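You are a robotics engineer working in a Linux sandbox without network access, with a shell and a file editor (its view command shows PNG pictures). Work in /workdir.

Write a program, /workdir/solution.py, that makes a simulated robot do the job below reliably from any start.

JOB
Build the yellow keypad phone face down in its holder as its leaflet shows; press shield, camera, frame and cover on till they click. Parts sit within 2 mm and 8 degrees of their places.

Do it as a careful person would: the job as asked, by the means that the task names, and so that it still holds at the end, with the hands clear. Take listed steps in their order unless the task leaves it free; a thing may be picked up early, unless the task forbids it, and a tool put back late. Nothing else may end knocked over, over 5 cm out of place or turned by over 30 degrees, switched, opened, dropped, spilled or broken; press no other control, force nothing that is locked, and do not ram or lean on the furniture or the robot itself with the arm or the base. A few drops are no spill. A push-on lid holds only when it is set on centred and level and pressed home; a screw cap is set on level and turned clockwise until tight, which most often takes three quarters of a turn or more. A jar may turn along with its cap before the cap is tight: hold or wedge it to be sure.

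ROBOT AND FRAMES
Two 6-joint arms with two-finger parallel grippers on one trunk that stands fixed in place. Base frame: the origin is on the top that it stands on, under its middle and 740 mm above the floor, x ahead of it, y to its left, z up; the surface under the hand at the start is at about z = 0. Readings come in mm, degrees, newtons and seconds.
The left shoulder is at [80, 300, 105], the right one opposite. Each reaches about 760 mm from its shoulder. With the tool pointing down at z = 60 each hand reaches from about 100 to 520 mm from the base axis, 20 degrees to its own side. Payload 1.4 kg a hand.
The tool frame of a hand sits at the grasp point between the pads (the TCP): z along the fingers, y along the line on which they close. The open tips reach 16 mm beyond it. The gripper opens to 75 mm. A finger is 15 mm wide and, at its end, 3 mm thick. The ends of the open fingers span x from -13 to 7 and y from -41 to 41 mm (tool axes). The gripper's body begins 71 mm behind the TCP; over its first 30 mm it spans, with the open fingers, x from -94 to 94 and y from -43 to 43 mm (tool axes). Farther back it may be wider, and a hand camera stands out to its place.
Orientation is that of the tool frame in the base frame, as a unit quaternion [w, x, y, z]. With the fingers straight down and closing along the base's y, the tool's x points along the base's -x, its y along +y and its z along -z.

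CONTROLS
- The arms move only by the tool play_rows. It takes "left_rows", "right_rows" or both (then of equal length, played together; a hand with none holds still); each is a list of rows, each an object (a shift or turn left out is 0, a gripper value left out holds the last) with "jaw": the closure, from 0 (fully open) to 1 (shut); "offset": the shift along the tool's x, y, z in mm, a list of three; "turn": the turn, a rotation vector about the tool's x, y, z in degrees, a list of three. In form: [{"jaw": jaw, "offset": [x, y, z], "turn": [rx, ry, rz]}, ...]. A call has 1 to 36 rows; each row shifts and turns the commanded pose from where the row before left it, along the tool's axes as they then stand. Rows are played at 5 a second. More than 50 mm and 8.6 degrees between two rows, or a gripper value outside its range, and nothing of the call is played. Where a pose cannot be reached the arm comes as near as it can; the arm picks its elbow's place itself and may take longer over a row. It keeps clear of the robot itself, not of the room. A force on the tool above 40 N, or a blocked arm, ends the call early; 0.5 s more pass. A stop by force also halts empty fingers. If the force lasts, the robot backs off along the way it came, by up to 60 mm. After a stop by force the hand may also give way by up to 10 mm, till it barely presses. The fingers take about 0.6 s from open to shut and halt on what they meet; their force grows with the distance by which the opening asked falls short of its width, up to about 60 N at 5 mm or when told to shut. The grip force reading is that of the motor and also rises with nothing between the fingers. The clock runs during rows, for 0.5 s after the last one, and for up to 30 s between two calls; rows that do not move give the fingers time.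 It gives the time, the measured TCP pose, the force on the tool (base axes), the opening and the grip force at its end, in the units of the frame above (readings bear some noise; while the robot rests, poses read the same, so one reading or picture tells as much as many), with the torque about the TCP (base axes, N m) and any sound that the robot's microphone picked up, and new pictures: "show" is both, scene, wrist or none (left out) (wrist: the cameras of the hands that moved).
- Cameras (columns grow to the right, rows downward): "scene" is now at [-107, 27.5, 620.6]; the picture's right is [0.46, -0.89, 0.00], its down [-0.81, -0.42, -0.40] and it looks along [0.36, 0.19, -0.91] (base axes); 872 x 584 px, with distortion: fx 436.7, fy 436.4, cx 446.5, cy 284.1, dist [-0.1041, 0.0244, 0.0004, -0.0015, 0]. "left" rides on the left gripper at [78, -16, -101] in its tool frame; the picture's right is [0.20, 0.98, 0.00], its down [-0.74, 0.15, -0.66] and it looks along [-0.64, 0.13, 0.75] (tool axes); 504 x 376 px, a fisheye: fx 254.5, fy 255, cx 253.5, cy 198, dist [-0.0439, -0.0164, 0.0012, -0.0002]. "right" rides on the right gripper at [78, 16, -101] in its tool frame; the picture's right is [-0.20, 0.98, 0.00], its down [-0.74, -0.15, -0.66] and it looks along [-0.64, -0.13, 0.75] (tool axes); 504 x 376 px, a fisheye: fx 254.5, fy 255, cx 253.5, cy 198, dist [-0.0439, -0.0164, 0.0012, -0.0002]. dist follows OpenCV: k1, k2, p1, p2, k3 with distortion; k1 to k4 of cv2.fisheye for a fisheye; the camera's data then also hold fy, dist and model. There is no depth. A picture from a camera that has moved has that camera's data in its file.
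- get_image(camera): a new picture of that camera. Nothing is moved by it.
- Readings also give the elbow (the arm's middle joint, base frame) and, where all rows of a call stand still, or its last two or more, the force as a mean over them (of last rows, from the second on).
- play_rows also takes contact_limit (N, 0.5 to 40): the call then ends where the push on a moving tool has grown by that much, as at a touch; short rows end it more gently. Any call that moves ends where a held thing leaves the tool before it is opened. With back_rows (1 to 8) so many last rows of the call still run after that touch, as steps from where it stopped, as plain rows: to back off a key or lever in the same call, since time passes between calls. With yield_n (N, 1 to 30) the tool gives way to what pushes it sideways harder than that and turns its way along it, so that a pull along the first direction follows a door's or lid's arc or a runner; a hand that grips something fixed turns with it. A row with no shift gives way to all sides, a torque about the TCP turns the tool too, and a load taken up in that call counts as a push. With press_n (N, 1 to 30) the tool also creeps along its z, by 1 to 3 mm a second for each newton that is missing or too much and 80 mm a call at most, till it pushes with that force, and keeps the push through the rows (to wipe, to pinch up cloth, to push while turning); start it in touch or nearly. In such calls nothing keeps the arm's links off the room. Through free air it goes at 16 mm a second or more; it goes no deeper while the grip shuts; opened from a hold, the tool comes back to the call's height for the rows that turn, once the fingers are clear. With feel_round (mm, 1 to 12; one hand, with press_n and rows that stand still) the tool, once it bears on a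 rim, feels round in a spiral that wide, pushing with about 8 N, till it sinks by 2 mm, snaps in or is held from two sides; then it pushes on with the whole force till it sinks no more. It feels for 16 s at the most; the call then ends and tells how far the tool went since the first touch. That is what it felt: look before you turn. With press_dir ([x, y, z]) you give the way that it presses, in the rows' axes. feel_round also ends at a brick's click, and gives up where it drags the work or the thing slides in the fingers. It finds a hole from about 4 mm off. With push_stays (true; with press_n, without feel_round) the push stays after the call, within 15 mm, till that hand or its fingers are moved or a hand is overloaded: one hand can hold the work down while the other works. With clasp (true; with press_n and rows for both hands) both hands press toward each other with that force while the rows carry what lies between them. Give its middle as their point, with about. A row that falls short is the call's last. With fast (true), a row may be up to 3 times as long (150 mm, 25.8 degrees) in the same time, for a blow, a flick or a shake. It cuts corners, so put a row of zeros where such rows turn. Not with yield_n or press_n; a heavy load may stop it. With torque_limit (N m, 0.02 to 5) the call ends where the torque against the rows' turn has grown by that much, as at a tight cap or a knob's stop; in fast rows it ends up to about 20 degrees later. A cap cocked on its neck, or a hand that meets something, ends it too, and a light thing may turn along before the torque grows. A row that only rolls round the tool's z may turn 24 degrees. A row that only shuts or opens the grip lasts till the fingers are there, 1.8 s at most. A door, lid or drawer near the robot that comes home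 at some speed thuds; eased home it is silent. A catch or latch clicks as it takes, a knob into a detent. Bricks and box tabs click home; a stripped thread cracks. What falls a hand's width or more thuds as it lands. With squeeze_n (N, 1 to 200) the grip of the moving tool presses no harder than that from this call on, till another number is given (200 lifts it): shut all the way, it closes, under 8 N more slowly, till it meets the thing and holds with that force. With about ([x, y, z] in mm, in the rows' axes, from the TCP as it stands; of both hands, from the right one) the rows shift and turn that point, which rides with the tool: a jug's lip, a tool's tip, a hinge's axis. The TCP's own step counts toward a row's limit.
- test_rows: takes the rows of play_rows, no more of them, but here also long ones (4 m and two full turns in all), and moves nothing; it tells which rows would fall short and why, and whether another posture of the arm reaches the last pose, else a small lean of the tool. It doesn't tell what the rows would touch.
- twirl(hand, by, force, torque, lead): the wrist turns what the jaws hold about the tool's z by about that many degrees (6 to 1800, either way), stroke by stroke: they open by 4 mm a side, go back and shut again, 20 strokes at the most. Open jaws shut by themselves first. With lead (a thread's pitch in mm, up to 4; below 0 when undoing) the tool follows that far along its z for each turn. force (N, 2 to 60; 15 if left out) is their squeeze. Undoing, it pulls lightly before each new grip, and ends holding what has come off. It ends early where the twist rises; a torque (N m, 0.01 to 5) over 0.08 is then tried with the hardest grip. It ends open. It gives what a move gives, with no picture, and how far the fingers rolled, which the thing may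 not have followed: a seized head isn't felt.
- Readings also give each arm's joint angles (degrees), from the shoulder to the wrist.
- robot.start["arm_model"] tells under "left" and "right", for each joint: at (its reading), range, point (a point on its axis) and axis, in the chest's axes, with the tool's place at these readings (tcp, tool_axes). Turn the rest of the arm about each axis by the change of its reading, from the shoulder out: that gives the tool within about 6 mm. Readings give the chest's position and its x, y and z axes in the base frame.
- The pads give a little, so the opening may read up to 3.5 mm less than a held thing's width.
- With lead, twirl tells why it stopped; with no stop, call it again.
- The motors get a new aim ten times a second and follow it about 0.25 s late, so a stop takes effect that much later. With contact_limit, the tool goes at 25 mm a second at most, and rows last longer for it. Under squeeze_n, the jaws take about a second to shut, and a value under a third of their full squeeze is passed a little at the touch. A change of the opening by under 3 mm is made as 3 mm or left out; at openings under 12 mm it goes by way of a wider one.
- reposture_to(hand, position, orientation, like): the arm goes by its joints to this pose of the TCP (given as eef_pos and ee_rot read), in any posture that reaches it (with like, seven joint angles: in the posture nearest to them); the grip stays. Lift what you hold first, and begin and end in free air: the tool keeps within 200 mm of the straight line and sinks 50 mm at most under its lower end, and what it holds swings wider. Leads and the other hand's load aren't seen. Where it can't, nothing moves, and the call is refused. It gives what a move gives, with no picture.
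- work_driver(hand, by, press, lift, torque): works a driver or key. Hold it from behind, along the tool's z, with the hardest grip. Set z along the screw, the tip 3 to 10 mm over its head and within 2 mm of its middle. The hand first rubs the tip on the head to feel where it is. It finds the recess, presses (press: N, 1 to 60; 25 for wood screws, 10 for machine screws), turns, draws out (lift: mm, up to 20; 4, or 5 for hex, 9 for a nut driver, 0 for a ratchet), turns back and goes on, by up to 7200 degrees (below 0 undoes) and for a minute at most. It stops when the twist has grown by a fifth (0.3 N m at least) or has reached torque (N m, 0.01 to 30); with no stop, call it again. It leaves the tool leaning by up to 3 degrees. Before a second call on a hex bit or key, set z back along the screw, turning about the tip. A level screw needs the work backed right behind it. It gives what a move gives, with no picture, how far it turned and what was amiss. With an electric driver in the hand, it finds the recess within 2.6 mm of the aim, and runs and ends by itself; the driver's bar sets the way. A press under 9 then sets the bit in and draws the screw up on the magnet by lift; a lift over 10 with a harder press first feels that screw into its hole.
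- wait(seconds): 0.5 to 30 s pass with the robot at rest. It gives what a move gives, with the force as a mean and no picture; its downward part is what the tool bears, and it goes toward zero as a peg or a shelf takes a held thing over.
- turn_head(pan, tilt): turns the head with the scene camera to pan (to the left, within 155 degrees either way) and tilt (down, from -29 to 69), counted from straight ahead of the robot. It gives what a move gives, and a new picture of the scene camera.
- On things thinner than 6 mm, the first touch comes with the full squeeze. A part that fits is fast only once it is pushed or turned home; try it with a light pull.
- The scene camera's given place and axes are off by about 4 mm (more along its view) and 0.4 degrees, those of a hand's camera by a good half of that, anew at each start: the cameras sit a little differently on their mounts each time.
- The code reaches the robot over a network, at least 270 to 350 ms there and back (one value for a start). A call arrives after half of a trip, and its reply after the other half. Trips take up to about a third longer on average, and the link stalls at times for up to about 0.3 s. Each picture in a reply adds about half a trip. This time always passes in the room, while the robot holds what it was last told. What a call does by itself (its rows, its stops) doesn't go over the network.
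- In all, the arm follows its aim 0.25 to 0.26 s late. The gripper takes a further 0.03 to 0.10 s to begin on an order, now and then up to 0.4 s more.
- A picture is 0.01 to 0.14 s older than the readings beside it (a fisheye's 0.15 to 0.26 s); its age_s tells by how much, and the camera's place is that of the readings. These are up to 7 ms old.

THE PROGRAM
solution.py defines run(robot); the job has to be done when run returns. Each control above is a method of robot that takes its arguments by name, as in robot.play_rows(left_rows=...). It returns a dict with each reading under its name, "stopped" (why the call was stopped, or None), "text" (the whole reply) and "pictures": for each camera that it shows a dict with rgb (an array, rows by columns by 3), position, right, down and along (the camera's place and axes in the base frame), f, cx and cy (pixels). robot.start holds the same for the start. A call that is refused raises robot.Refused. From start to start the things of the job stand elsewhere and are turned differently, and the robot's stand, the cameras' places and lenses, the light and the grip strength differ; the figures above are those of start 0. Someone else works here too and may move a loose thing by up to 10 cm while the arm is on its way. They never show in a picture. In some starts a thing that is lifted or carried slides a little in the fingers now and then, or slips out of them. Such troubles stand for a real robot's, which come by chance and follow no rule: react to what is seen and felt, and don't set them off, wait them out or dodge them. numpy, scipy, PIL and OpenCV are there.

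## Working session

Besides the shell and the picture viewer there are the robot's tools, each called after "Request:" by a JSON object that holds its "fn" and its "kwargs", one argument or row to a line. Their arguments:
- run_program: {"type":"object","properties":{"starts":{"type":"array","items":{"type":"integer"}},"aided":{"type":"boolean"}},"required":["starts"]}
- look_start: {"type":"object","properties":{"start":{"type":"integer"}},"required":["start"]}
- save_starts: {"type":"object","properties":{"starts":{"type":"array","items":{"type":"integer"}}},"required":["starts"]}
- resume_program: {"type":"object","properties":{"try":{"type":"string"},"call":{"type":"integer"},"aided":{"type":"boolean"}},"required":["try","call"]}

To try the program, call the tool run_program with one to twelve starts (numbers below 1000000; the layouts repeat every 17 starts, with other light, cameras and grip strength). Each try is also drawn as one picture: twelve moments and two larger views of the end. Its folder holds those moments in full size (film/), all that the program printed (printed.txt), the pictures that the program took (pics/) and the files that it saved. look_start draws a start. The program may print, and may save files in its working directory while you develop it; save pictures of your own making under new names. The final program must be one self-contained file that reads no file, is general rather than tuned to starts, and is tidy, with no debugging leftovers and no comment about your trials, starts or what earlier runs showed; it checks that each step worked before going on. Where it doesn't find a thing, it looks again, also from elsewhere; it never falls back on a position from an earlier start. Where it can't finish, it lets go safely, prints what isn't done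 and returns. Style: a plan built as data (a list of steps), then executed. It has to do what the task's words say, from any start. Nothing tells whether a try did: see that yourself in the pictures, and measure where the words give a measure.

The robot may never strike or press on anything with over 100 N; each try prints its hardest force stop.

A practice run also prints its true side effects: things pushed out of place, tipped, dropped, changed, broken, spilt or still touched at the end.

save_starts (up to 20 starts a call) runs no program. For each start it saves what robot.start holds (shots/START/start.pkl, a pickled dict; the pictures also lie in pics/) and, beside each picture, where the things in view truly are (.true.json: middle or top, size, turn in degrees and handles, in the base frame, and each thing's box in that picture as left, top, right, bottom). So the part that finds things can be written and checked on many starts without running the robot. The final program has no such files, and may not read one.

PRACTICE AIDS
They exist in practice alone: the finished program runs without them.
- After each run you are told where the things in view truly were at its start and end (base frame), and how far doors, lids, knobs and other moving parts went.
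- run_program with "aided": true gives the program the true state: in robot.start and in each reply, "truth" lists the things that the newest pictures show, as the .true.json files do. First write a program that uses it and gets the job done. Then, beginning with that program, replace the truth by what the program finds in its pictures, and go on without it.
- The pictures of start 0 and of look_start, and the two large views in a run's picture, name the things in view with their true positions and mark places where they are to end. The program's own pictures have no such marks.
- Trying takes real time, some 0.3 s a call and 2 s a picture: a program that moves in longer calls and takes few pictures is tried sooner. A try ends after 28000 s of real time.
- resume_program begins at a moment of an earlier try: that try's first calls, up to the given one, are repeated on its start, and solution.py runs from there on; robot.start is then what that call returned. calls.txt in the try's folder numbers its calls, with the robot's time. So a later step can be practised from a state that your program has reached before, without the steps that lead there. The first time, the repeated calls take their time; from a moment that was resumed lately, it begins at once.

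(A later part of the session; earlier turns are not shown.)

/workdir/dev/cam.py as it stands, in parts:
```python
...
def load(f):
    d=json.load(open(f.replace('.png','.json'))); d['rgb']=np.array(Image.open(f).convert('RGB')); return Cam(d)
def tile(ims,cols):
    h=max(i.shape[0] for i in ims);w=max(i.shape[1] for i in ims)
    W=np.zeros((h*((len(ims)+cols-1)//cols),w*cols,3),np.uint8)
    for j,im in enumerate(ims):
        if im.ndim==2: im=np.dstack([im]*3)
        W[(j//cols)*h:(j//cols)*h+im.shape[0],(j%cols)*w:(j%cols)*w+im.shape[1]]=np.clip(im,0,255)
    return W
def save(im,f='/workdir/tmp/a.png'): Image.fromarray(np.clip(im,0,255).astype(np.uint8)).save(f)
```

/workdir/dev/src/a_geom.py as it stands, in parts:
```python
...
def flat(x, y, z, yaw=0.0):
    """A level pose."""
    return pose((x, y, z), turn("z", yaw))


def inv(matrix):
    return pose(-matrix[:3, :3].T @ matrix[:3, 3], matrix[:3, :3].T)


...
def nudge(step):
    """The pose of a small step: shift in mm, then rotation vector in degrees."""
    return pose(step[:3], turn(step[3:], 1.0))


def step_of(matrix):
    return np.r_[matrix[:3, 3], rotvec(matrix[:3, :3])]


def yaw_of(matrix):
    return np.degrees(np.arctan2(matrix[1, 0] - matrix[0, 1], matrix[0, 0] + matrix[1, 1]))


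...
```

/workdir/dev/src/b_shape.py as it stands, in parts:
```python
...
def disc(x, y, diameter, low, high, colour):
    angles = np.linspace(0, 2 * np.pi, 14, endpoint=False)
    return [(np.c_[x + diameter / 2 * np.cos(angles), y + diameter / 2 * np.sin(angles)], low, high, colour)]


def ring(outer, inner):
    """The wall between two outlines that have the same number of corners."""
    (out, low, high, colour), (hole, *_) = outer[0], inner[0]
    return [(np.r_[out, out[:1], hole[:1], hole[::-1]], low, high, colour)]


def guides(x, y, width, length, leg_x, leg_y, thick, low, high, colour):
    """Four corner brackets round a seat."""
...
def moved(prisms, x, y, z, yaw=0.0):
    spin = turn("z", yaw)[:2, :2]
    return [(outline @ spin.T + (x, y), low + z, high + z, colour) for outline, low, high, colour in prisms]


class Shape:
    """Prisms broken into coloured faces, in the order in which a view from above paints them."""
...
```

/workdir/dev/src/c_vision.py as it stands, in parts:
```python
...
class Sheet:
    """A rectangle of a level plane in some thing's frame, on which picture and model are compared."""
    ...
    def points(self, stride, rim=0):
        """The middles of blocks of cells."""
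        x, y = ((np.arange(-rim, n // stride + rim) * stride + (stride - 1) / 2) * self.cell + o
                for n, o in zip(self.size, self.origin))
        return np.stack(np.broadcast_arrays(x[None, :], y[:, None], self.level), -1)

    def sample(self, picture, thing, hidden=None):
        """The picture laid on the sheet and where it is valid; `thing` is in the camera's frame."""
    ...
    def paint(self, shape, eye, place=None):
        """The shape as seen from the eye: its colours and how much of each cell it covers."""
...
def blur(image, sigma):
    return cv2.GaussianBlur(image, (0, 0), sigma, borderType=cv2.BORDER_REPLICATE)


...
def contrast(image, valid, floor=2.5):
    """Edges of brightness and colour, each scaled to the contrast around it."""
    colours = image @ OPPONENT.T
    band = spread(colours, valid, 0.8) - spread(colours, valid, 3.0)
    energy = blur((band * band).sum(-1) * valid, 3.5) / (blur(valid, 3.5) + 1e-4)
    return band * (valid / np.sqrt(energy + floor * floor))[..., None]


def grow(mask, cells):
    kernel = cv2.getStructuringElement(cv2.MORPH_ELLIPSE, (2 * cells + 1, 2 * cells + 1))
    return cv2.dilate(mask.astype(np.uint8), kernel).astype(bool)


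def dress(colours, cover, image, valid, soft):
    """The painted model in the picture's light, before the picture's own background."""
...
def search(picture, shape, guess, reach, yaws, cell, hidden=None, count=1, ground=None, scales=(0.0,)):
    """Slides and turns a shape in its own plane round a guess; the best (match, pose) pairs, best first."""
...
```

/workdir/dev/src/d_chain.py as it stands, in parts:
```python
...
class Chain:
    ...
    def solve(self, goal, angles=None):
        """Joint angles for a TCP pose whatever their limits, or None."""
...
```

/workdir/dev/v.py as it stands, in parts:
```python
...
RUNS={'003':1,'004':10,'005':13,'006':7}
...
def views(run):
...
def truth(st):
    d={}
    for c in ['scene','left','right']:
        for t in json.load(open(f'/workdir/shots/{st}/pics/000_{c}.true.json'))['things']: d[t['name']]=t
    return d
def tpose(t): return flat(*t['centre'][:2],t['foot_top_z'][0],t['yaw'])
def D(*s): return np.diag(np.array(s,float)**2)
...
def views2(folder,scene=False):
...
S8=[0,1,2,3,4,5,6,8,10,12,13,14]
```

View /workdir/tmp/a.png

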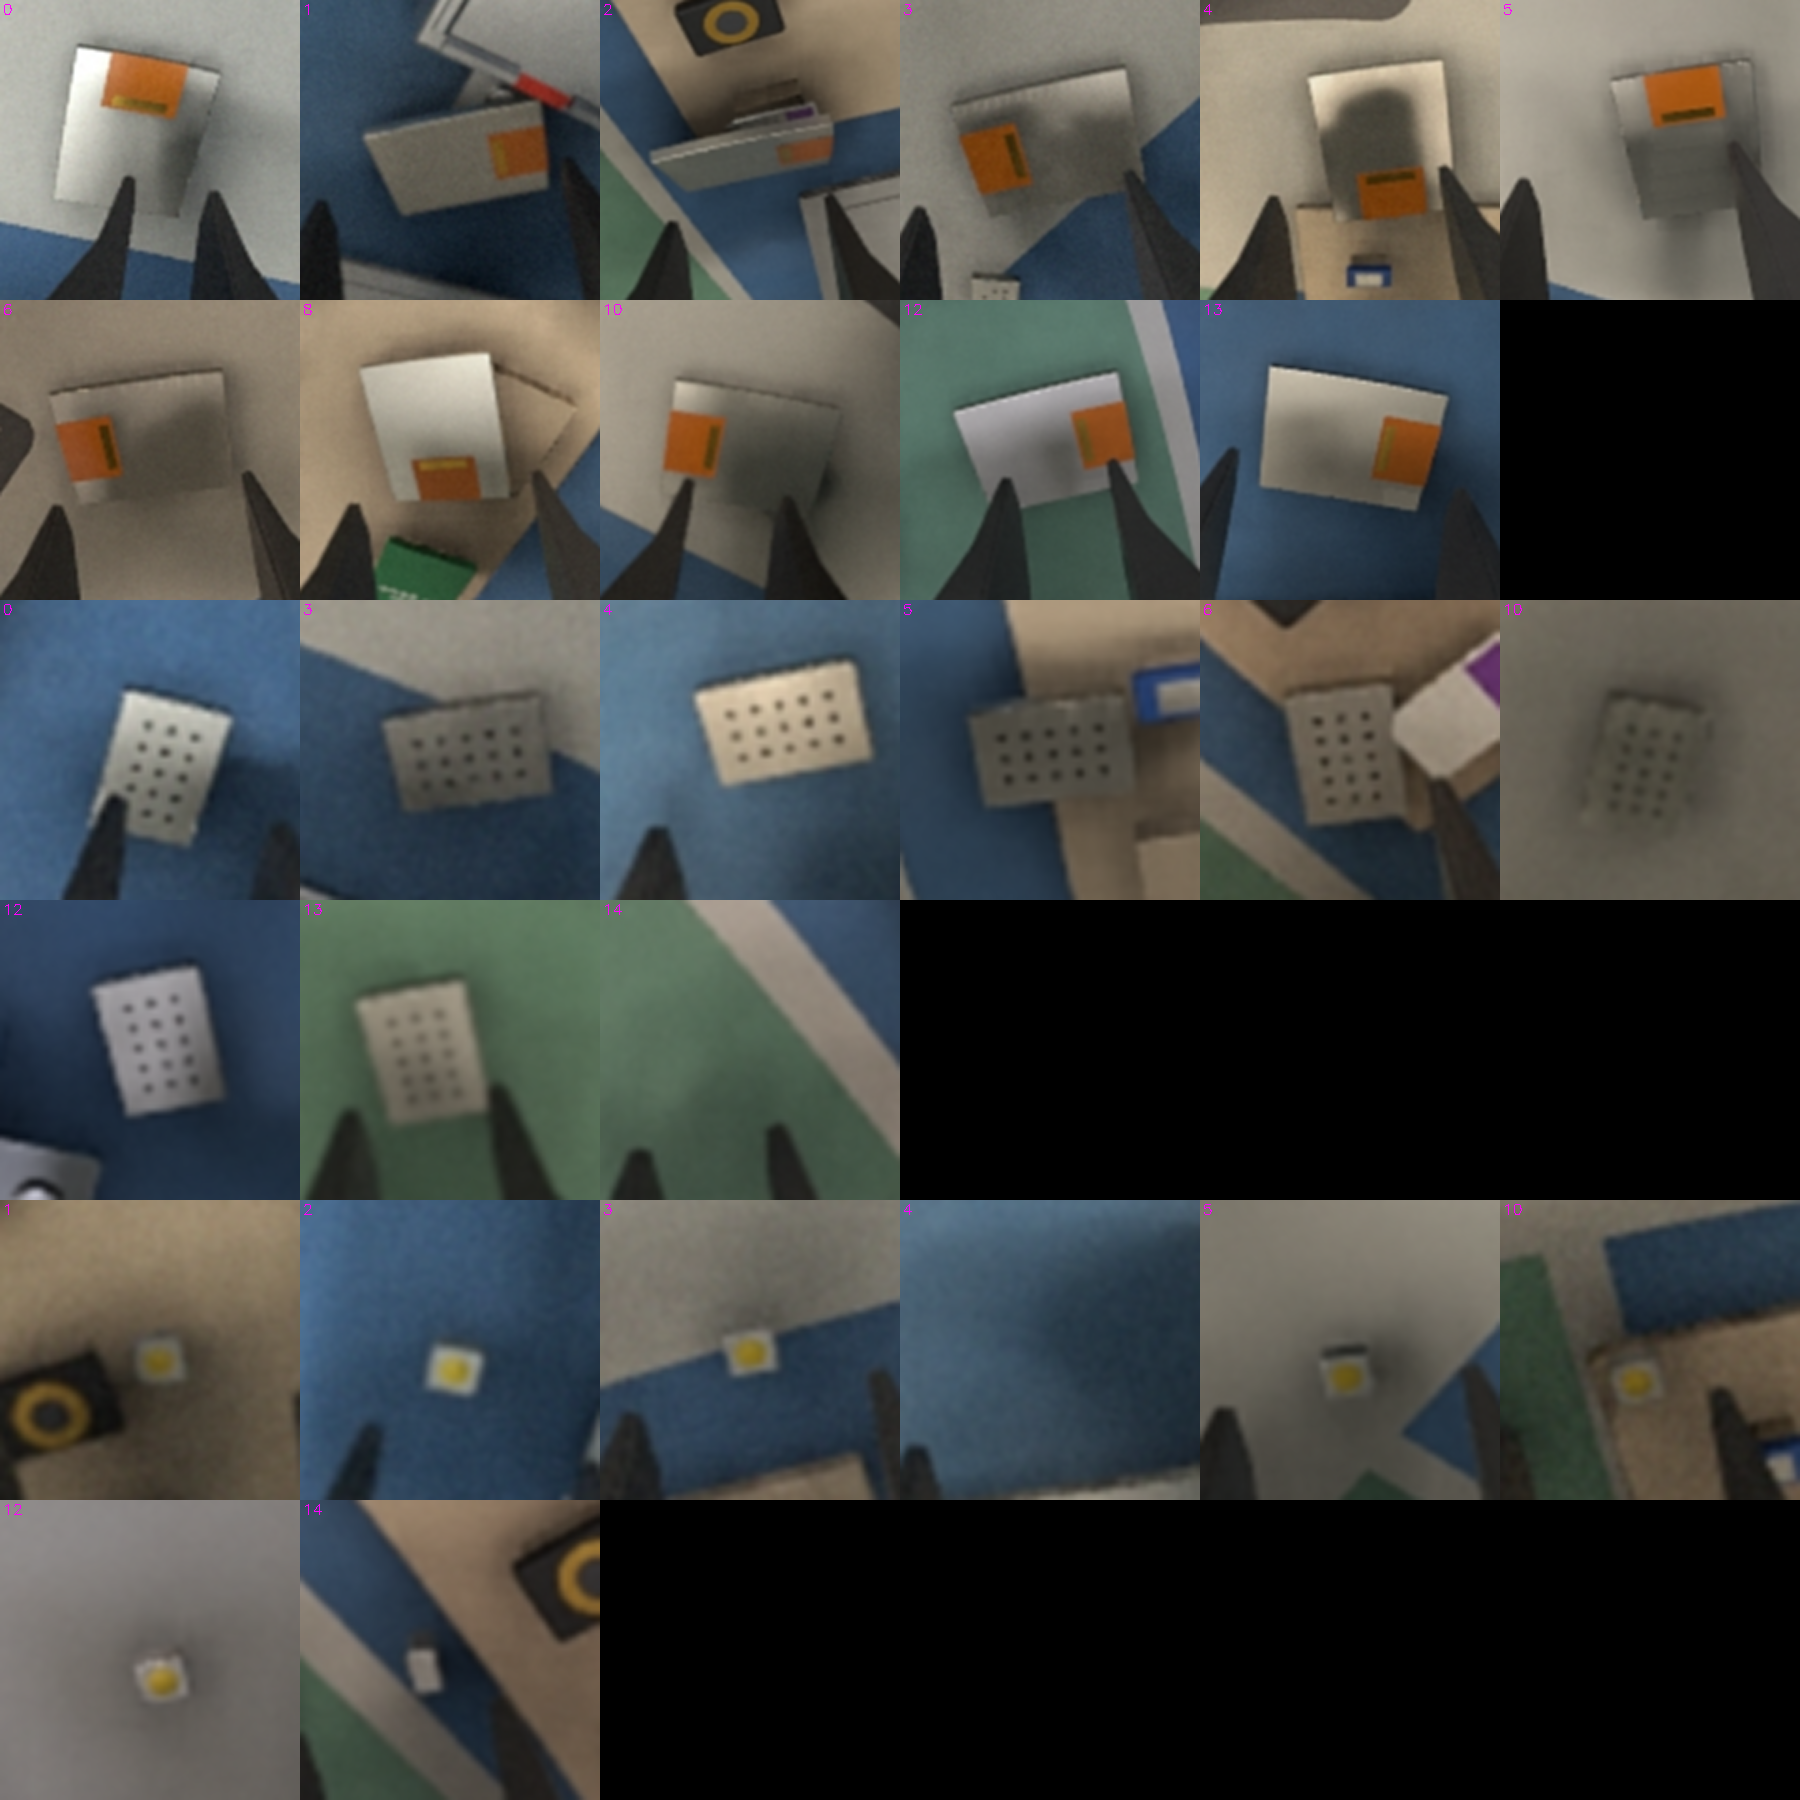

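```bash
cd /workdir/dev; cat > t.py <<'EOF'
from v import *
ims=[]
for k in S8:
    V,start,T=views2(f'008_start{k}')
    L=[p for p in V if p.tag=='holder']
    for p in L[1:3][:2 if k in(0,2,10,13,3,5) else 1]:
        im=cv2.resize(p.rgb[0:300,100:400],None,fx=1.5,fy=1.5,interpolation=cv2.INTER_CUBIC); im=np.clip(im*1.2,0,255).astype(np.uint8); cv2.putText(im,str(k)+p.side,(2,14),0,0.5,(255,0,255),1); ims.append(im)
save(tile(ims[:12],4))
EOF
python t.py
```

```text
(no output)
```

View /workdir/tmp/a.png

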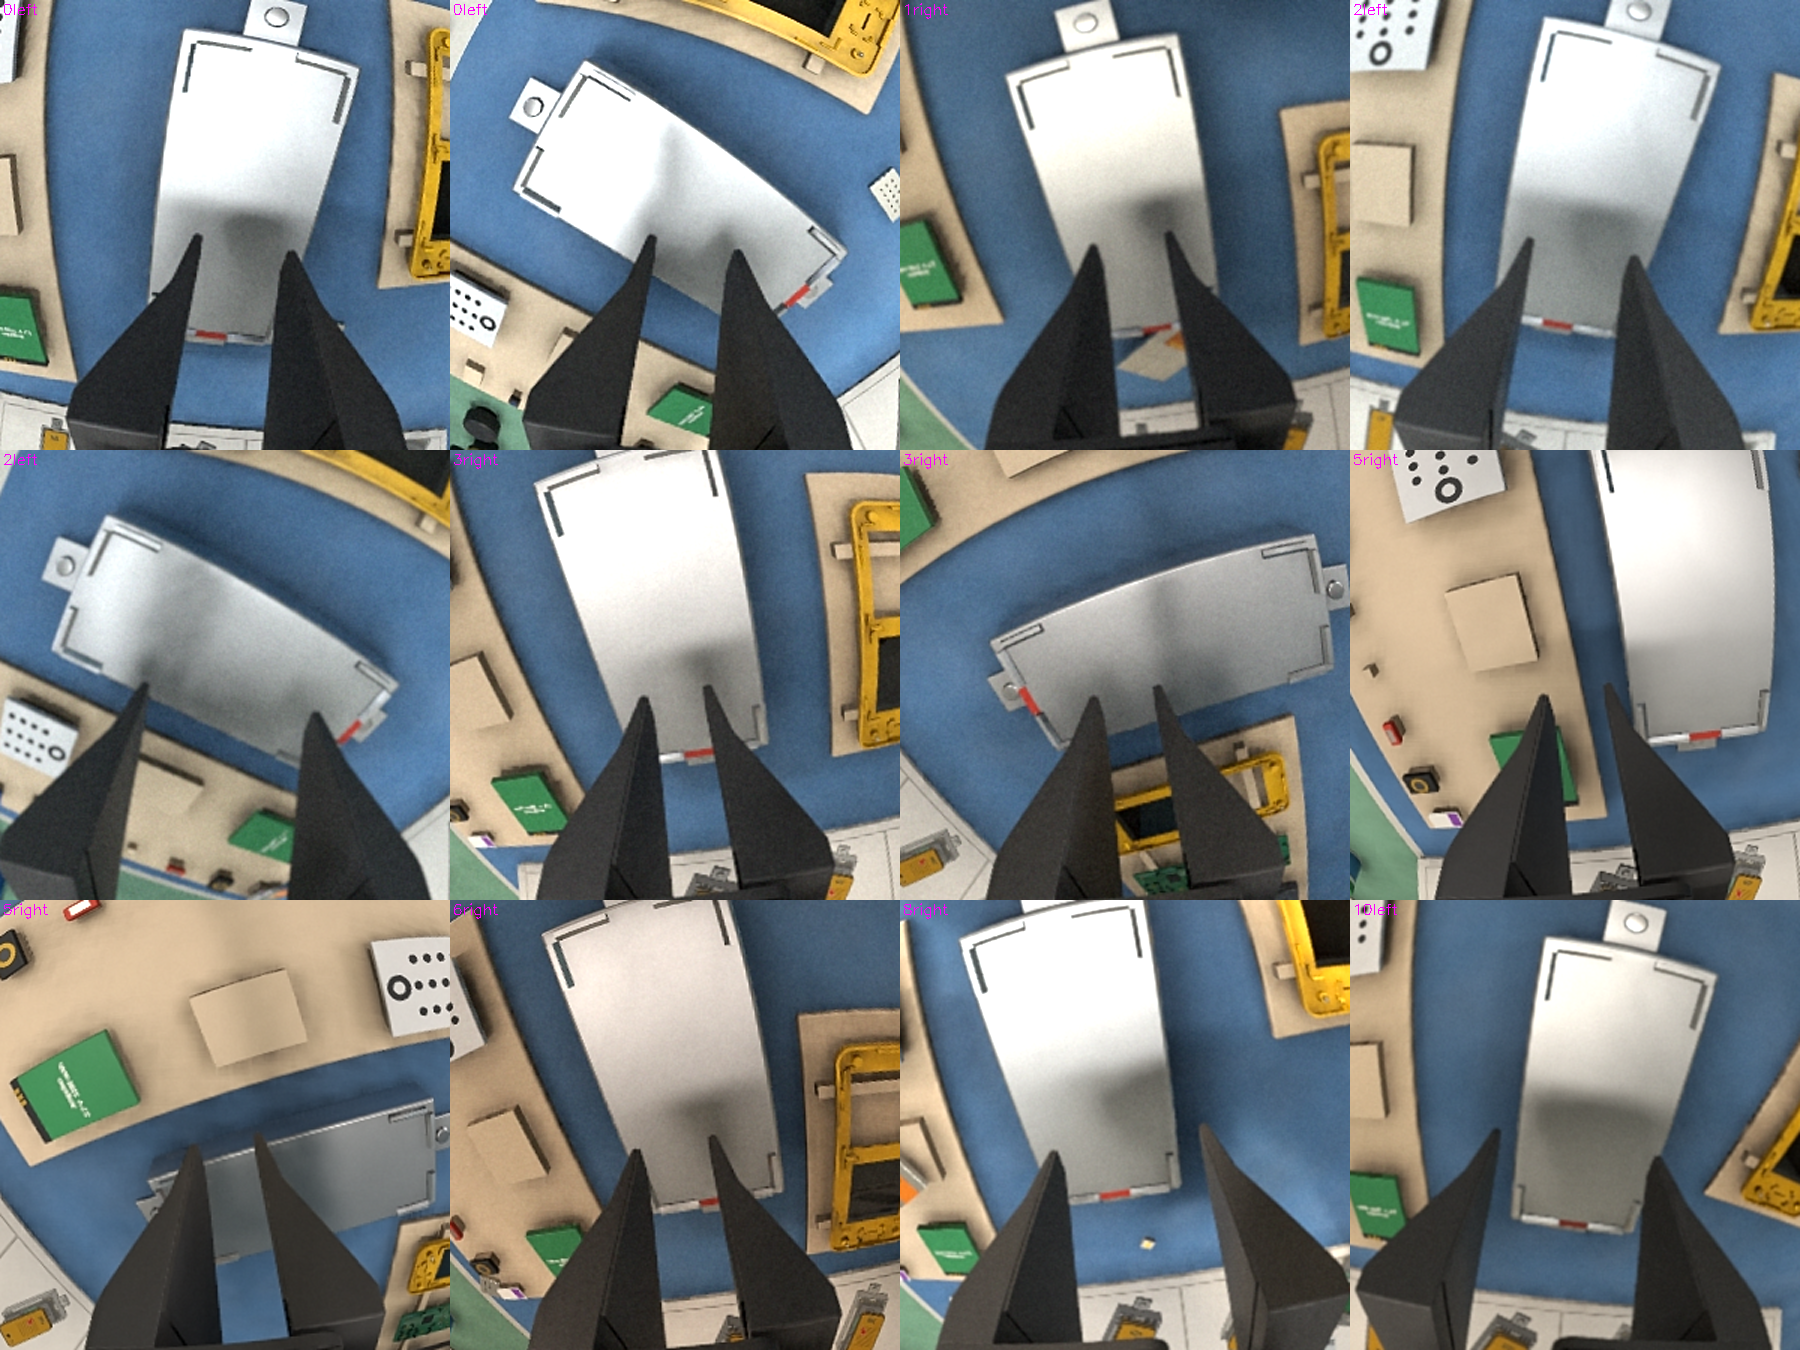

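```bash
cd /workdir/dev; cat > pm.py <<'EOF'
from v import *
import os
P0=dict(
 # housing rack
 hr_rail_y=44,hr_rail_w=6,hr_rail_l=332,hr_z=6,hr_top=13,
 sh_r=7.5,sh_rim=5.8,sh_wall=1.4,sh_floor=1.5,sh_wy=21.5,sh_ww=35,sh_wl=44,sh_wz=1.5,sh_ky=-32,sh_kw=40,sh_kl=42,sh_px=18,sh_py1=57.5,sh_py2=-60,sh_pd=4.5,sh_pz=6,sh_slot=55,sh_gz=3.5,sh_tabx=25,sh_tabz=8,sh_tab1=37,sh_tab2=-42,
 bo_z=1.2,bo_lx=-16,bo_ly=53.3,bo_cx=0,bo_cy=53.5,bo_mx=-16,bo_my=33.5,bo_sx=7,bo_sy=33.5,bo_ix=0,bo_iy=-9.5,bo_px=2,bo_py=-52,bo_pad=4.5,bo_gz=2,bo_gap=0.7,bo_gt=1.1,bo_leg=3,bo_chip=0.8,bo_h1x=18,bo_h1y=57.5,bo_h2x=-18,bo_h2y=-60,bo_ig=1.2,
 fr_r=7.5,fr_rim=4,fr_top=8.5,fr_y1=21.5,fr_y2=-39,fr_in=2,fr_hw=50,fr_h1=13,fr_h2=-32,fr_deck=3,fr_by=-8.5,fr_gz=6,fr_lx=-16,fr_ly=54,fr_cx=0,fr_cy=54,fr_ld=6,fr_cd=7.5,fr_gx=2,fr_gy=-52,fr_gp=4,fr_gl=12,fr_tx=9,fr_ty=20.5,
 co_r=7.5,co_top=6.8,co_lx=-16,co_ly=54,co_cx=0,co_cy=54,co_ld=6,co_cd=7.5,co_gx=2,co_gy=-52,co_gp=4,co_gl=12,
 # small rack
 sr_z=6,sr_top=13,sr_f=0.8,sr_x1=-35,sr_x2=42,ke_y=-90,di_y=-8,ba_y=78,ea_y=-112,sd_y=-76,ca_y=-37,la_y=0,mo_y=38,sp_y=78,si_y=116,
 ke_z=5,ke_ry=16,ke_ro=11,ke_ri=6,ke_dx=13.5,ke_d0=6,ke_dy=7.5,ke_dd=4,
 ba_z=5,ba_s=4,ba_tx=9,ba_ty=3,ea_z=4,ea_w=10,ea_l=5,ca_z=4,ca_d=5.5,mo_z=5,mo_w=4,mo_l=9,sp_z=4.8,sp_o=12,sp_i=7,si_z=0.9,si_x=-7,si_w=8,si_l=12,si_cut=3,
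 ho_z=22,ho_w=68,ho_l=146,ho_gz=3,ho_gap=0.6,ho_gt=1.5,ho_lx=20,ho_ly=20,ho_my=70.5,ho_mw=16,ho_ml=5,ho_ey=83,ho_ew=20,ho_el=20,ho_ez=3,ho_sd=8,ho_sy=83,
 di_z=3.6,di_tw=22,di_tl=15,di_ty=-18.5,di_gy=-14,di_gw=16,di_gl=3,
 sd_z=3.6,sd_dx=4.2,sd_dy=4.2,sd_dd=1.6,la_z=3.6,la_d=5.5,
)
C0=dict(wood=(185,160,125),woodside=(120,100,78),rail=(200,175,140),yellow=(205,155,25),yside=(140,100,12),yguide=(170,125,15),window=(20,20,20),pin=(170,165,150),slot=(90,60,10),
 green=(35,110,60),gside=(25,70,40),black=(20,24,20),gold=(215,175,60),chip=(55,55,55),silver=(160,170,160),hole=(40,30,15),smd=(210,210,200),
 grey=(66,68,72),greyside=(40,42,45),deck=(55,56,60),lens=(20,20,20),torch=(230,220,190),grille=(40,40,42),ygrille=(90,65,15),contact=(150,110,40),
 pad=(175,177,180),padside=(115,116,118),key=(25,25,28),bat=(40,125,65),batside=(25,80,42),battop=(25,25,22),text=(120,170,130),blue=(35,75,170),blueside=(22,48,110),metal=(180,180,175),cam=(35,35,38),camlens=(40,50,85),red=(190,45,35),redside=(120,30,22),spk=(35,35,35),cone=(55,55,55),spkring=(200,150,50),white=(205,205,200),whiteside=(130,130,128),purple=(100,40,130),
 steel=(185,187,187),steelside=(55,80,110),sguide=(110,112,112),mark=(200,55,50),screw=(150,150,150),disp=(160,160,155),dispside=(80,80,80),orange=(195,95,25),strip=(140,110,25),can=(160,160,155),dot=(50,50,48),lamp=(175,175,170),lampside=(110,110,108),led=(185,160,45))
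def holed(x,y,w,l,r,hx,hy,hw,hl,lo,hi,c): return ring(box(x,y,w,l,lo,hi,c,r),box(hx,hy,hw,hl,lo,hi,c,0.01))
def build(P,C):
    globals().update(P); c=type('c',(),C); M={}
    Y=(c.yellow,c.yside); W=(c.wood,c.woodside); G=(c.grey,c.greyside); K=(c.black,c.black); YG=(c.yguide,c.yside)
    s=holed(0,0,56-2*sh_wall,134-2*sh_wall,sh_r-sh_wall,0,sh_ky,sh_kw,sh_kl,0,sh_floor,Y)+ring(box(0,0,56,134,0,sh_rim,Y,sh_r),box(0,0,56-2*sh_wall,134-2*sh_wall,0,sh_rim,Y,sh_r-sh_wall))
    s+=box(0,sh_wy,sh_ww,sh_wl,max(sh_wz,sh_floor),max(sh_wz,sh_floor),c.window)+box(0,sh_slot,10,1.2,sh_floor,sh_floor,c.slot)
    for x in(-sh_px,sh_px):
        for y in(sh_py1,sh_py2): s+=disc(x,y,sh_pd,sh_floor,sh_pz,Y)
    s+=disc(sh_px,sh_py1,2,sh_pz,9,c.pin)+disc(-sh_px,sh_py2,2,sh_pz,9,c.pin)
    s+=guides(0,sh_slot,17.4,9.4,3,3,1.1,sh_floor,sh_gz,YG)+guides(0,sh_wy,43.4,53.4,7,7,1.1,sh_floor,sh_gz,YG)+guides(0,sh_ky,46.4,48.4,7,7,1.1,sh_floor,sh_gz,YG)
    for x in(-sh_tabx,sh_tabx):
        for y in(sh_tab1,sh_tab2): s+=box(x,y,1.1,11,sh_floor,sh_tabz,YG)
    M['shell']=s
    z=bo_z; b=box(0,0,48,125,0,z,(c.green,c.gside))+box(bo_sx,bo_sy,12,10,z,z+bo_chip,(c.chip,c.chip))
    for x,y,w,l in((bo_lx,bo_ly,8,8),(bo_cx,bo_cy,9,9),(bo_mx,bo_my,7,15),(bo_px,bo_py,22,15),(bo_sx,bo_sy,26,18)):
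        b+=guides(x,y,w+2*bo_gap,l+2*bo_gap,bo_leg,bo_leg,bo_gt,z,z+bo_gz,K)
        if w<26: b+=box(x,y,bo_pad,bo_pad,z,z,c.gold)
    b+=guides(bo_ix,bo_iy,25+2*bo_gap,15+2*bo_gap,4.5,4.5,1.3,z,z+bo_ig,c.silver)
    for x in(-7,0):
        for y in(-3,0,3): b+=box(bo_ix+x,bo_iy+y,2.6,1.6,z,z,c.gold)
    for x,y in((bo_h1x,bo_h1y),(bo_h2x,bo_h2y)): b+=disc(x,y,4.8,z,z,c.gold)+disc(x,y,2.8,z,z,c.hole)
    M['board']=b
    f=holed(0,0,56,134,fr_r,0,(fr_y1+fr_y2)/2,fr_hw,fr_y1-fr_y2,0,fr_rim,G)
    f+=box(0,(fr_y1+fr_h1)/2,fr_hw,fr_y1-fr_h1,fr_deck-1,fr_deck,(c.deck,c.greyside))+box(0,(fr_y2+fr_h2)/2,fr_hw,fr_h2-fr_y2,fr_deck-1,fr_deck,(c.deck,c.greyside))
    for y0,sg in((fr_y1,1),(fr_y2,-1)):
        (o,lo,hi,col),=box(0,0,56-2*fr_in,134-2*fr_in,fr_rim,fr_top,G,fr_r-fr_in); o=o.copy(); far=o[:,1]*sg<0
        o[far,1]=y0; o[far,0]=np.sign(o[far,0])*(28-fr_in); f+=[(o,lo,hi,col)]
    f+=guides(0,fr_by,39.4,57.4,8,8,1.1,fr_deck,fr_gz,(c.deck,c.greyside))
    f+=disc(fr_lx,fr_ly,fr_ld,fr_top,fr_top,c.torch)+disc(fr_cx,fr_cy,fr_cd,fr_top,fr_top,c.lens)
    for i in range(-2,3): f+=box(fr_gx+i*fr_gp,fr_gy,1.2,fr_gl,fr_top,fr_top,c.grille)
    for i in(-1,0,1): f+=box(fr_tx+3.5*i,fr_ty,1.8,1.2,fr_deck+1,fr_deck+3.5,(c.contact,c.contact))
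    M['frame']=f
    v=box(0,0,56,134,0,co_top,Y,co_r)+disc(co_lx,co_ly,co_ld,co_top,co_top,c.torch)+disc(co_cx,co_cy,co_cd,co_top,co_top,c.lens)
    for i in range(-2,3): v+=box(co_gx+i*co_gp,co_gy,1.2,co_gl,co_top,co_top,c.ygrille)
    M['cover']=v
    M['hrack0']=box(0,0,340,160,0,hr_z,W)+sum([box(0,y,hr_rail_l,hr_rail_w,hr_z,hr_top,(c.rail,c.woodside)) for y in(-hr_rail_y,hr_rail_y)],[])
    M['hrack']=M['hrack0']+sum([moved(M[k],x,0,13) for k,x in(('shell',129),('board',43),('frame',-43),('cover',-129))],[])
    k=box(0,0,45,47,0,ke_z,(c.pad,c.padside))+disc(0,ke_ry,ke_ro,ke_z,ke_z,c.key)+disc(0,ke_ry,ke_ri,ke_z,ke_z,c.pad)
    for i in(-1,0,1):
        for j in range(4): k+=disc(i*ke_dx,ke_d0-j*ke_dy,ke_dd,ke_z,ke_z,c.key)
    M['keypad']=k
    M['battery']=box(0,0,38,56,0,ba_z,(c.bat,c.batside))+box(0,28-ba_s/2,38,ba_s,ba_z,ba_z,c.battop)+sum([box(ba_tx+3.5*i,28-ba_s/2,2,3,ba_z,ba_z,c.contact) for i in(-1,0,1)],[])+box(0,ba_ty+2.5,18,2.5,ba_z,ba_z,c.text)+box(0,ba_ty-2.5,28,2.5,ba_z,ba_z,c.text)
    M['earpiece']=box(0,0,16,8,0,ea_z,(c.blue,c.blueside))+box(0,0,ea_w,ea_l,ea_z,ea_z,c.metal)
    M['camera']=box(0,0,9,9,0,ca_z,(c.cam,c.cam))+disc(0,0,ca_d,ca_z,ca_z,c.camlens)
    M['motor']=box(0,0,7,15,0,mo_z,(c.red,c.redside))+box(0,0,mo_w,mo_l,mo_z,mo_z,c.metal)
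    M['speaker']=box(0,0,22,15,0,sp_z,(c.spk,c.spk))+disc(0,0,sp_o,sp_z,sp_z,c.spkring)+disc(0,0,sp_i,sp_z,sp_z,c.cone)
    M['sim']=[(np.array([(12.5,7.5),(-12.5,7.5),(-12.5,-7.5),(12.5-si_cut,-7.5),(12.5,si_cut-7.5)]),0,si_z,(c.white,c.whiteside))]+box(si_x,0,si_w,si_l,si_z,si_z,c.purple)
    M['display']=box(0,0,42,52,0,di_z,(c.disp,c.dispside))+box(0,di_ty,di_tw,di_tl,di_z,di_z,c.orange)+box(0,di_gy,di_gw,di_gl,di_z,di_z,c.strip)
    M['shield']=box(0,0,26,18,0,sd_z,(c.can,c.dispside))+sum([disc(i*sd_dx,j*sd_dy,sd_dd,sd_z,sd_z,c.dot) for i in range(-2,3) for j in(-1,0,1)],[])
    M['lamp']=box(0,0,8,8,0,la_z,(c.lamp,c.lampside))+disc(0,0,la_d,la_z,la_z,c.led)
    r=box(0,0,136,270,0,sr_z,W); M['srack0']=r
    for n,x,y,w,l in(('keypad',sr_x1,ke_y,45,47),('display',sr_x1,di_y,42,52),('battery',sr_x1,ba_y,38,56),('earpiece',sr_x2,ea_y,16,8),('shield',sr_x2,sd_y,26,18),('camera',sr_x2,ca_y,9,9),('lamp',sr_x2,la_y,8,8),('motor',sr_x2,mo_y,7,15),('speaker',sr_x2,sp_y,22,15),('sim',sr_x2,si_y,25,15)):
        r=r+box(x,y,w*sr_f,l*sr_f,sr_z,sr_top,(c.rail,c.woodside))
        if n not in('display','shield','lamp'): r=r+moved(M[n],x,y,13)
    M['srack']=r
    S=(c.steel,c.steelside)
    h=box(0,0,ho_w,ho_l,0,ho_z,S)+box(0,ho_my,ho_mw,ho_ml,ho_z,ho_z,c.mark)+guides(0,0,56+2*ho_gap,134+2*ho_gap,ho_lx,ho_ly,ho_gt,ho_z,ho_z+ho_gz,(c.steel,c.sguide))
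    for sg in(-1,1): h+=box(0,sg*ho_ey,ho_ew,ho_el,0,ho_ez,S)+disc(0,sg*ho_sy,ho_sd,ho_ez,ho_ez+1.5,(c.screw,c.sguide))
    M['holder']=h
    return M
def load_model():
    P,C=dict(P0),dict(C0)
    for f in sorted(glob.glob('/workdir/dev/pm_*.pkl')):
        p,c=pickle.load(open(f,'rb')); P.update({k:v for k,v in p.items() if k in P}); C.update({k:v for k,v in c.items() if k in C})
    return P,C
def show(p,shape,T,cell=0.5,window=None):
    lo,hi=window or (shape.low-8,shape.high+8)
    sh=Sheet(np.array(lo),np.array(hi),shape.level,cell); im,val=sh.sample(p,T); c,cv=sh.paint(shape,inv(T)[:3,3])
    return np.hstack([(im*(0.4+0.8*val[...,None]))[::-1],dress(c,cv,im,val,0.45/cell)[::-1]*1.2])
EOF
cat > g1.py <<'EOF'
# align every view with the racks; keep the good ones
from pm import *
import sys
P,C=load_model(); M=build(P,C); HR=Shape(M['hrack'],16); SR=Shape(M['srack'],16)
def job(src):
    if src in RUNS: V=views(src); T=truth(RUNS[src])
    else: V,_,T=views2(src)
    out=[]
    for key,shape,W,ext in(('hrack',HR,tpose(T['front shell'])@flat(-129,0,-13),(150,50)),('srack',SR,tpose(T['square camera'])@flat(-42,37,-13),(50,110))):
        for p in V:
            if p.tag[:4] in('dith','seef') and p.i%6: continue
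            g=inv(p.read)@W; e=inv(g)[:3,3]
            if np.hypot(*np.maximum(np.abs(e[:2])-ext,0))>0.9*e[2]: continue
            r=search(p,shape,g,30,[-4,0,4],2.5,ground=(70,110,150))
            g2,H,m,vis=fit(p,shape,g,D(20,20,10,3,3,4),2.0,9,start=r[0][1])
            if vis<0.2: continue
            g3,H,m,vis=fit(p,shape,g,D(20,20,10,3,3,4),1.0,9,start=g2)
            if m>0.45: out.append((key,src,p.i,g3,m,vis,W))
    return out
if __name__=='__main__':
    from multiprocessing import Pool
    cv2.setNumThreads(1)
    R=sum(Pool(2).map(job,list(RUNS)+[f'008_start{k}' for k in S8],1),[])
    pickle.dump(R,open('aligned.pkl','wb'))
    for key in('hrack','srack'): print(key,len([r for r in R if r[0]==key]),np.percentile([r[4] for r in R if r[0]==key],[10,50,90]))
EOF
export OMP_NUM_THREADS=1 OPENBLAS_NUM_THREADS=1; time python g1.py
```

```text
hrack 162 [0.63 0.72 0.79]
srack 248 [0.72 0.78 0.83]
real	0m48.791s
user	1m31.563s
sys	0m1.057s
```

```bash
cd /workdir/dev; ls -la *.pkl; ls src
```

```text
-rw-r--r-- 1 agent agent     87731 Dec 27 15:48 aligned.pkl
-rw-r--r-- 1 agent agent 143434849 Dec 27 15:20 items1.pkl
-rw-r--r-- 1 agent agent 262938535 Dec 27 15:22 items2.pkl
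a_geom.py
b_shape.py
c_vision.py
d_chain.py
```

```bash
cd /workdir/dev; rm items1.pkl items2.pkl; cat > gn.py <<'EOF'
from pm import *
from multiprocessing import Pool
cv2.setNumThreads(1)
_V={}
def getview(src,i):
    if src not in _V:
        _V.clear(); _V[src]=views(src) if src in RUNS else views2(src)[0]
    return _V[src][i]
def normal(args):
    """normal equations of one view over (params, pose)"""
    j=args; p,T=ITEMS[j]; n=len(NAMES); A=np.zeros((n+6,n+6)); b=np.zeros(n+6); eye=inv(T)[:3,3]; ms=[]; cols=[]
    for lo,hi,level,names,cell in WINDOWS:
        c=np.r_[(np.array(lo)+hi)/2,level]; d=eye-c
        if np.hypot(*d[:2])>1.9*d[2] or np.linalg.norm(d)>FAR: continue
        sh=Sheet(np.array(lo,float),np.array(hi,float),level,cell); im,val=sh.sample(p,T)
        if val.mean()<0.25: continue
        soft=max(0.5,0.9*np.linalg.norm(d)/p.focal[0]/cell)
        col,cov=sh.paint(BASE,eye); model=dress(col,cov,im,val,soft); drawn=contrast(model,val); seen=contrast(im,val)
        use=grow(cov>0.01,3)*~grow(val<0.5,2)
        agree=blur((seen*drawn).sum(-1),3.0)/np.sqrt(blur((seen*seen).sum(-1),3.0)*blur((drawn*drawn).sum(-1),3.0)+1e-2)
        w=use*(0.05+np.clip(agree,0,1)**2); pw=(drawn*drawn).sum(-1)*use; ms.append((agree*pw).sum()/(pw.sum()+1e-3))
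        keep=w*(blur(pw,2.0)>0.02)>0; sw=np.sqrt(w[keep])[:,None]
        J=[];idx=[]
        for k in names:
            a=[contrast(dress(*sh.paint(s,eye),im,val,soft),val)[keep] for s in VAR[k]]
            J.append(((a[0]-a[1])/(2*STEP.get(k,0.25))*sw).ravel()); idx.append(NAMES.index(k))
        spots=sh.points(1)[keep]; motion=np.zeros((len(spots),3,6)); motion[:,:,:3]=np.eye(3); motion[:,:,3:]=np.cross(np.eye(3)[None],spots[:,None]).transpose(0,2,1)*np.pi/180
        flow=(motion[:,:2]-((spots-eye)[:,:2]/(spots-eye)[:,2:])[...,None]*motion[:,2:])/cell
        gy,gx=np.gradient(drawn,axis=(0,1))
        for a in range(6): J.append((-(gx[keep]*flow[:,0,a,None]+gy[keep]*flow[:,1,a,None])*sw).ravel()); idx.append(n+a)
        J=np.array(J); r=((seen-drawn)[keep]*sw).ravel()
        A[np.ix_(idx,idx)]+=J@J.T; b[idx]+=J@r
        if COLS:
            inside=(cov>0.99)*(val>0.5)*~grow(val<0.5,3)*~grow(cov<0.99,3)>0
            if inside.sum()>200:
                gain=im[inside].sum(0)/col[inside].sum(0); B=np.concatenate([blur(sh.paint(s,eye)[0],soft)[inside]/255 for s in IND],1)[:,:len(CN)]
                cols.append((B.T@B,B.T@np.clip(im[inside]/gain,0,300)))
    return A,b,np.mean(ms) if ms else 0,cols
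STEP={'sr_f':0.02}
def refine(key,items,windows,rounds,out,far=260,prior=None,pose_doubt=(20,20,20,5,5,5),cols=True):
    global ITEMS,NAMES,WINDOWS,BASE,VAR,FAR,IND,CN,COLS
    P,C=load_model(); ITEMS=items; WINDOWS=windows; FAR=far; NAMES=list(dict.fromkeys(sum([w[3] for w in windows],[]))); n=len(NAMES); P1=dict(P); T1=[T for _,T in items]; used=set()
    for it in range(rounds):
        BASE=Shape(build(P,C)[key],0); VAR={k:[Shape(build(dict(P,**{k:P[k]+s*STEP.get(k,0.25)}),C)[key],0) for s in(1,-1)] for k in NAMES}
        COLS=cols and it%2==0
        if COLS:
            flatc=[tuple(np.round(c[:3])) for c in BASE.colours]; tag={k:(i+1,0,0) for i,k in enumerate(C)}
            CN=[k for k in C if tag[k]+(255.,) in Shape(build(P,tag)[key],0).colours] if it==0 else CN
            IND=[Shape(build(P,{k:tuple(255*(k in CN and CN.index(k)==g+c) for c in range(3)) for k in C})[key],0) for g in range(0,len(CN),3)]
        with Pool(2) as pool: R=pool.map(normal,range(len(ITEMS)),4)
        firm=np.linalg.inv(D(*pose_doubt)); S=np.diag([1/(4*STEP.get(k,0.25))**2*20 for k in NAMES]); g=-S@np.array([P[k]-P1[k] for k in NAMES])*0.3; back=[]
        for (A,b,m,_),(p,T),T0 in zip(R,ITEMS,T1):
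            Hi=np.linalg.inv(A[n:,n:]+firm*5); bp=b[n:]-5*firm@step_of(inv(T0)@T); back.append((Hi,bp))
            if m>0.45: S=S+A[:n,:n]-A[:n,n:]@Hi@A[n:,:n]; g=g+b[:n]-A[:n,n:]@Hi@bp
        d=np.linalg.solve(S,g)*1.3; d=np.clip(d,-0.6,0.6)
        for k,v in zip(NAMES,d): P[k]+=v
        ITEMS=[(p,T@nudge(Hi@(1.2*bp-A[n:,:n]@d))) for (A,b,m,_),(p,T),(Hi,bp) in zip(R,ITEMS,back)]
        if COLS:
            cs=[c for r in R if r[2]>0.45 for c in r[3]]; BB=sum(c[0] for c in cs); BY=sum(c[1] for c in cs); old=np.array([C[k] for k in CN],float)
            new=np.clip(np.linalg.solve(BB+100*np.eye(len(CN)),BY+100*old),8,250)
            for k,v in zip(CN,new): C[k]=tuple(float(x) for x in v); used.add(k)
        print(it,'match %.3f'%np.mean([r[2] for r in R if r[2]>0]),'max step %.2f'%np.abs(d).max(),NAMES[np.abs(d).argmax()],flush=True)
    print(' '.join('%s=%.2f'%(k,P[k]) for k in NAMES)); print(' '.join('%s=(%d,%d,%d)'%(k,*C[k]) for k in C if k in used))
    pickle.dump(({k:P[k] for k in NAMES},{k:C[k] for k in used}),open(f'/workdir/dev/pm_{out}.pkl','wb'))
    return ITEMS
def names(*pre,drop=()): return [k for k in P0 if k.startswith(pre) and k not in drop]
EOF
cat > g2.py <<'EOF'
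from gn import *
import gn,sys
key=sys.argv[1]; R=[r for r in pickle.load(open('aligned.pkl','rb')) if r[0]==key]
rng=np.random.default_rng(0)
R=[r for r in R if inv(r[3])[2,3]<175 and r[4]>0.62]; R=[R[i] for i in sorted(rng.permutation(len(R))[:70])]; R.sort(key=lambda r:r[1])
items=[(getview(r[1],r[2]),r[3]) for r in R]; gn._V.clear(); print(len(items))
if key=='hrack':
    W=[((x-36,-75),(x+36,75),lv,nm,0.4) for x,lv,nm in((129,16,names('sh_',drop=('sh_wz',))),(43,14.2,names('bo_')),(-43,19,names('fr_')),(-129,20,names('co_')))]+[((-180,-90),(180,90),8,['hr_rail_y','hr_rail_w','hr_rail_l','hr_z'],0.8)]
    refine(key,items,W,6,'1hrack',far=220)
else:
    W=[((x-w,y-l),(x+w,y+l),17,nm,0.4) for x,y,w,l,nm in((-35,-90,32,32,names('ke_')+['sr_x1']),(-35,78,28,36,names('ba_')+['sr_x1']),(42,-112,16,12,names('ea_')+['sr_x2']),(42,-37,12,12,names('ca_')+['sr_x2']),(42,38,12,16,names('mo_')+['sr_x2']),(42,78,18,16,names('sp_')+['sr_x2']),(42,116,20,16,names('si_')+['sr_x2']))]
    W+=[((-78,-145),(78,145),9,['sr_z','sr_f','di_y','sd_y','la_y'],0.8)]
    refine(key,items,W,6,'2srack',far=220)
EOF
export OMP_NUM_THREADS=1 OPENBLAS_NUM_THREADS=1; time python g2.py srack;  time timeout 480 python g2.py hrack
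```

```text
70
0 match 0.671 max step 0.60 ke_ro
1 match 0.763 max step 0.48 si_l
2 match 0.775 max step 0.41 ba_ty
3 match 0.783 max step 0.60 ba_ty
4 match 0.792 max step 0.60 ba_ty
5 match 0.800 max step 0.31 ba_ty
ke_y=-90.57 ke_z=5.48 ke_ry=15.95 ke_ro=11.75 ke_ri=6.21 ke_dx=12.61 ke_d0=5.93 ke_dy=7.53 ke_dd=4.07 sr_x1=-35.43 ba_y=78.95 ba_z=4.93 ba_s=4.74 ba_tx=9.56 ba_ty=0.21 ea_y=-112.32 ea_z=3.71 ea_w=9.16 ea_l=5.45 sr_x2=42.19 ca_y=-36.95 ca_z=3.61 ca_d=5.26 mo_y=38.64 mo_z=4.18 mo_w=4.17 mo_l=9.14 sp_y=78.96 sp_z=4.00 sp_o=12.61 sp_i=6.90 si_y=116.95 si_z=0.59 si_x=-7.71 si_w=7.05 si_l=12.46 si_cut=2.67 sr_z=5.45 sr_f=0.81 di_y=-7.90 sd_y=-76.20 la_y=0.26
wood=(172,153,120) woodside=(80,68,50) rail=(185,166,131) contact=(152,126,59) pad=(211,208,198) padside=(85,80,71) key=(42,41,37) bat=(66,128,78) batside=(43,64,36) battop=(49,49,38) text=(134,164,127) blue=(74,96,138) blueside=(50,58,77) metal=(203,196,178) cam=(44,41,34) camlens=(58,66,81) red=(146,65,48) redside=(89,37,24) spk=(51,46,37) cone=(71,66,53) spkring=(177,145,68) white=(196,191,170) whiteside=(152,141,138) purple=(111,67,121)
70
0 match 0.636 max step 0.60 fr_deck
1 match 0.696 max step 0.60 fr_gz
2 match 0.715 max step 0.60 co_gl
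3 match 0.724 max step 0.42 hr_rail_l
4 match 0.727 max step 0.27 fr_deck
5 match 0.730 max step 0.13 sh_tabz
sh_r=7.76 sh_rim=4.64 sh_wall=1.53 sh_floor=2.13 sh_wy=21.51 sh_ww=35.40 sh_wl=44.41 sh_ky=-32.08 sh_kw=40.40 sh_kl=42.08 sh_px=18.01 sh_py1=57.17 sh_py2=-60.22 sh_pd=4.58 sh_pz=5.77 sh_slot=55.68 sh_gz=3.74 sh_tabx=25.51 sh_tabz=6.11 sh_tab1=36.41 sh_tab2=-42.13 bo_z=1.41 bo_lx=-15.89 bo_ly=53.22 bo_cx=0.14 bo_cy=53.22 bo_mx=-15.88 bo_my=33.16 bo_sx=7.15 bo_sy=33.18 bo_ix=0.22 bo_iy=-9.91 bo_px=2.04 bo_py=-51.92 bo_pad=4.41 bo_gz=1.58 bo_gap=0.50 bo_gt=1.18 bo_leg=2.65 bo_chip=0.85 bo_h1x=18.19 bo_h1y=57.30 bo_h2x=-17.94 bo_h2y=-60.27 bo_ig=1.45 fr_r=7.97 fr_rim=5.02 fr_top=8.93 fr_y1=21.32 fr_y2=-38.59 fr_in=2.09 fr_hw=50.39 fr_h1=12.46 fr_h2=-31.61 fr_deck=4.85 fr_by=-8.93 fr_gz=8.19 fr_lx=-16.04 fr_ly=53.80 fr_cx=0.19 fr_cy=53.80 fr_ld=6.03 fr_cd=7.98 fr_gx=2.01 fr_gy=-52.00 fr_gp=4.01 fr_gl=11.97 fr_tx=9.69 fr_ty=20.46 co_r=7.76 co_top=7.08 co_lx=-16.38 co_ly=53.61 co_cx=-0.29 co_cy=53.60 co_ld=5.98 co_cd=7.89 co_gx=1.69 co_gy=-52.02 co_gp=4.02 co_gl=9.78 hr_rail_y=44.21 hr_rail_w=6.54 hr_rail_l=329.68 hr_z=5.23
wood=(159,147,107) woodside=(88,78,53) rail=(194,180,133) yellow=(203,160,41) yside=(108,77,15) yguide=(197,154,44) window=(45,44,31) pin=(197,172,104) slot=(131,89,8) green=(63,105,68) gside=(8,8,8) black=(19,33,21) gold=(152,146,69) chip=(42,48,39) silver=(131,153,121) hole=(90,94,65) grey=(72,76,68) greyside=(43,42,34) deck=(62,65,57) lens=(40,38,27) torch=(202,201,148) grille=(71,75,67) ygrille=(106,81,30) contact=(94,81,42)
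real	1m4.350s
user	1m56.149s
sys	0m1.024s

real	6m3.218s
user	11m20.336s
sys	0m2.162s
```

```bash
cd /workdir/dev; cat > g3.py <<'EOF'
from gn import *
import gn
P,C=load_model(); M=build(P,C); HO=Shape(M['holder'],22); R={'hrack':Shape(M['hrack'],16),'srack':Shape(M['srack'],16)}
AL=pickle.load(open('aligned.pkl','rb')); AL.sort(key=lambda r:r[1]); items=[]; where={}
for key,src,i,g,m,vis,W in AL:
    p=getview(src,i); st=RUNS.get(src) if src in RUNS else int(src.split('start')[1]); hy=truth(st)['front shell']['centre'][1]
    Hw=flat(350,165,0,-90) if hy>200 else flat(350,-30,0,-90) if hy>80 else flat(365,-130 if st!=5 else -80,0,-90)
    if m<0.65 or vis<0.55: continue
    gh=g@inv(W)@Hw; e=inv(gh)[:3,3]
    if np.hypot(e[0],max(0,abs(e[1])-30))>0.9*e[2] or e[2]>230: continue
    g=fit(p,R[key],g,D(20,20,20,5,5,5),0.7,6)[0]; gh=g@inv(W)@Hw
    r=search(p,HO,gh,40,[-4,0,4],2.0,ground=(70,110,150))
    g2,H,m2,v2=fit(p,HO,gh,D(30,30,.3,.1,.1,5),1.0,9,start=r[0][1])
    if m2>0.45 and v2>0.5: items.append((p,g2)); X=W@inv(g)@g2; where.setdefault(st,[]).append((*X[:3,3],yaw_of(X)))
gn._V.clear()
print(len(items)); 
for st in sorted(where): print(st,len(where[st]),np.median(where[st],0))
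items=refine('holder',items[:70],[((-48,-104),(48,104),22,names('ho_'),0.5)],8,'3holder',far=260,pose_doubt=(20,20,.3,.1,.1,5))
P,C=load_model(); HO=Shape(build(P,C)['holder'],22)
save(tile([show(p,HO,T,0.45) for p,T in items[::max(1,len(items)//8)][:8]],4))
EOF
export OMP_NUM_THREADS=1 OPENBLAS_NUM_THREADS=1; time timeout 560 python g3.py
```

```text
63
0 4 [344.6  170.47   1.13 -90.11]
1 10 [345.31 -29.62   1.01 -90.28]
2 5 [344.28 170.12   1.13 -90.27]
3 4 [ 345.97 -128.45    0.93  -90.35]
4 2 [345.35 -29.89   0.64 -90.07]
5 4 [344.01 -79.1    0.59 -89.83]
6 5 [ 345.45 -128.56    0.5   -90.3 ]
7 7 [345.12 -28.48   0.61 -89.91]
8 4 [ 345.2  -127.94    0.73  -90.03]
10 9 [344.12 170.14   1.22 -90.08]
12 3 [ 344.51 -128.36    0.49  -90.  ]
13 2 [344.9  170.8    0.61 -90.03]
14 4 [ 344.56 -128.45    0.48  -90.  ]
0 match 0.708 max step 0.60 ho_l
1 match 0.726 max step 0.60 ho_ew
2 match 0.752 max step 0.60 ho_ew
3 match 0.763 max step 0.60 ho_ew
4 match 0.772 max step 0.56 ho_ew
5 match 0.783 max step 0.45 ho_ey
6 match 0.793 max step 0.39 ho_el
7 match 0.800 max step 0.60 ho_sd
ho_z=20.19 ho_w=68.46 ho_l=147.01 ho_gz=3.80 ho_gap=1.34 ho_gt=3.15 ho_lx=20.88 ho_ly=20.31 ho_my=71.98 ho_mw=17.57 ho_ml=4.46 ho_ey=85.81 ho_ew=23.08 ho_el=21.10 ho_ez=2.03 ho_sd=7.45 ho_sy=85.81
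steel=(184,186,186) steelside=(61,79,99) sguide=(99,100,101) mark=(136,56,48) screw=(191,189,187)
real	2m48.208s
user	5m7.054s
sys	0m0.996s
```

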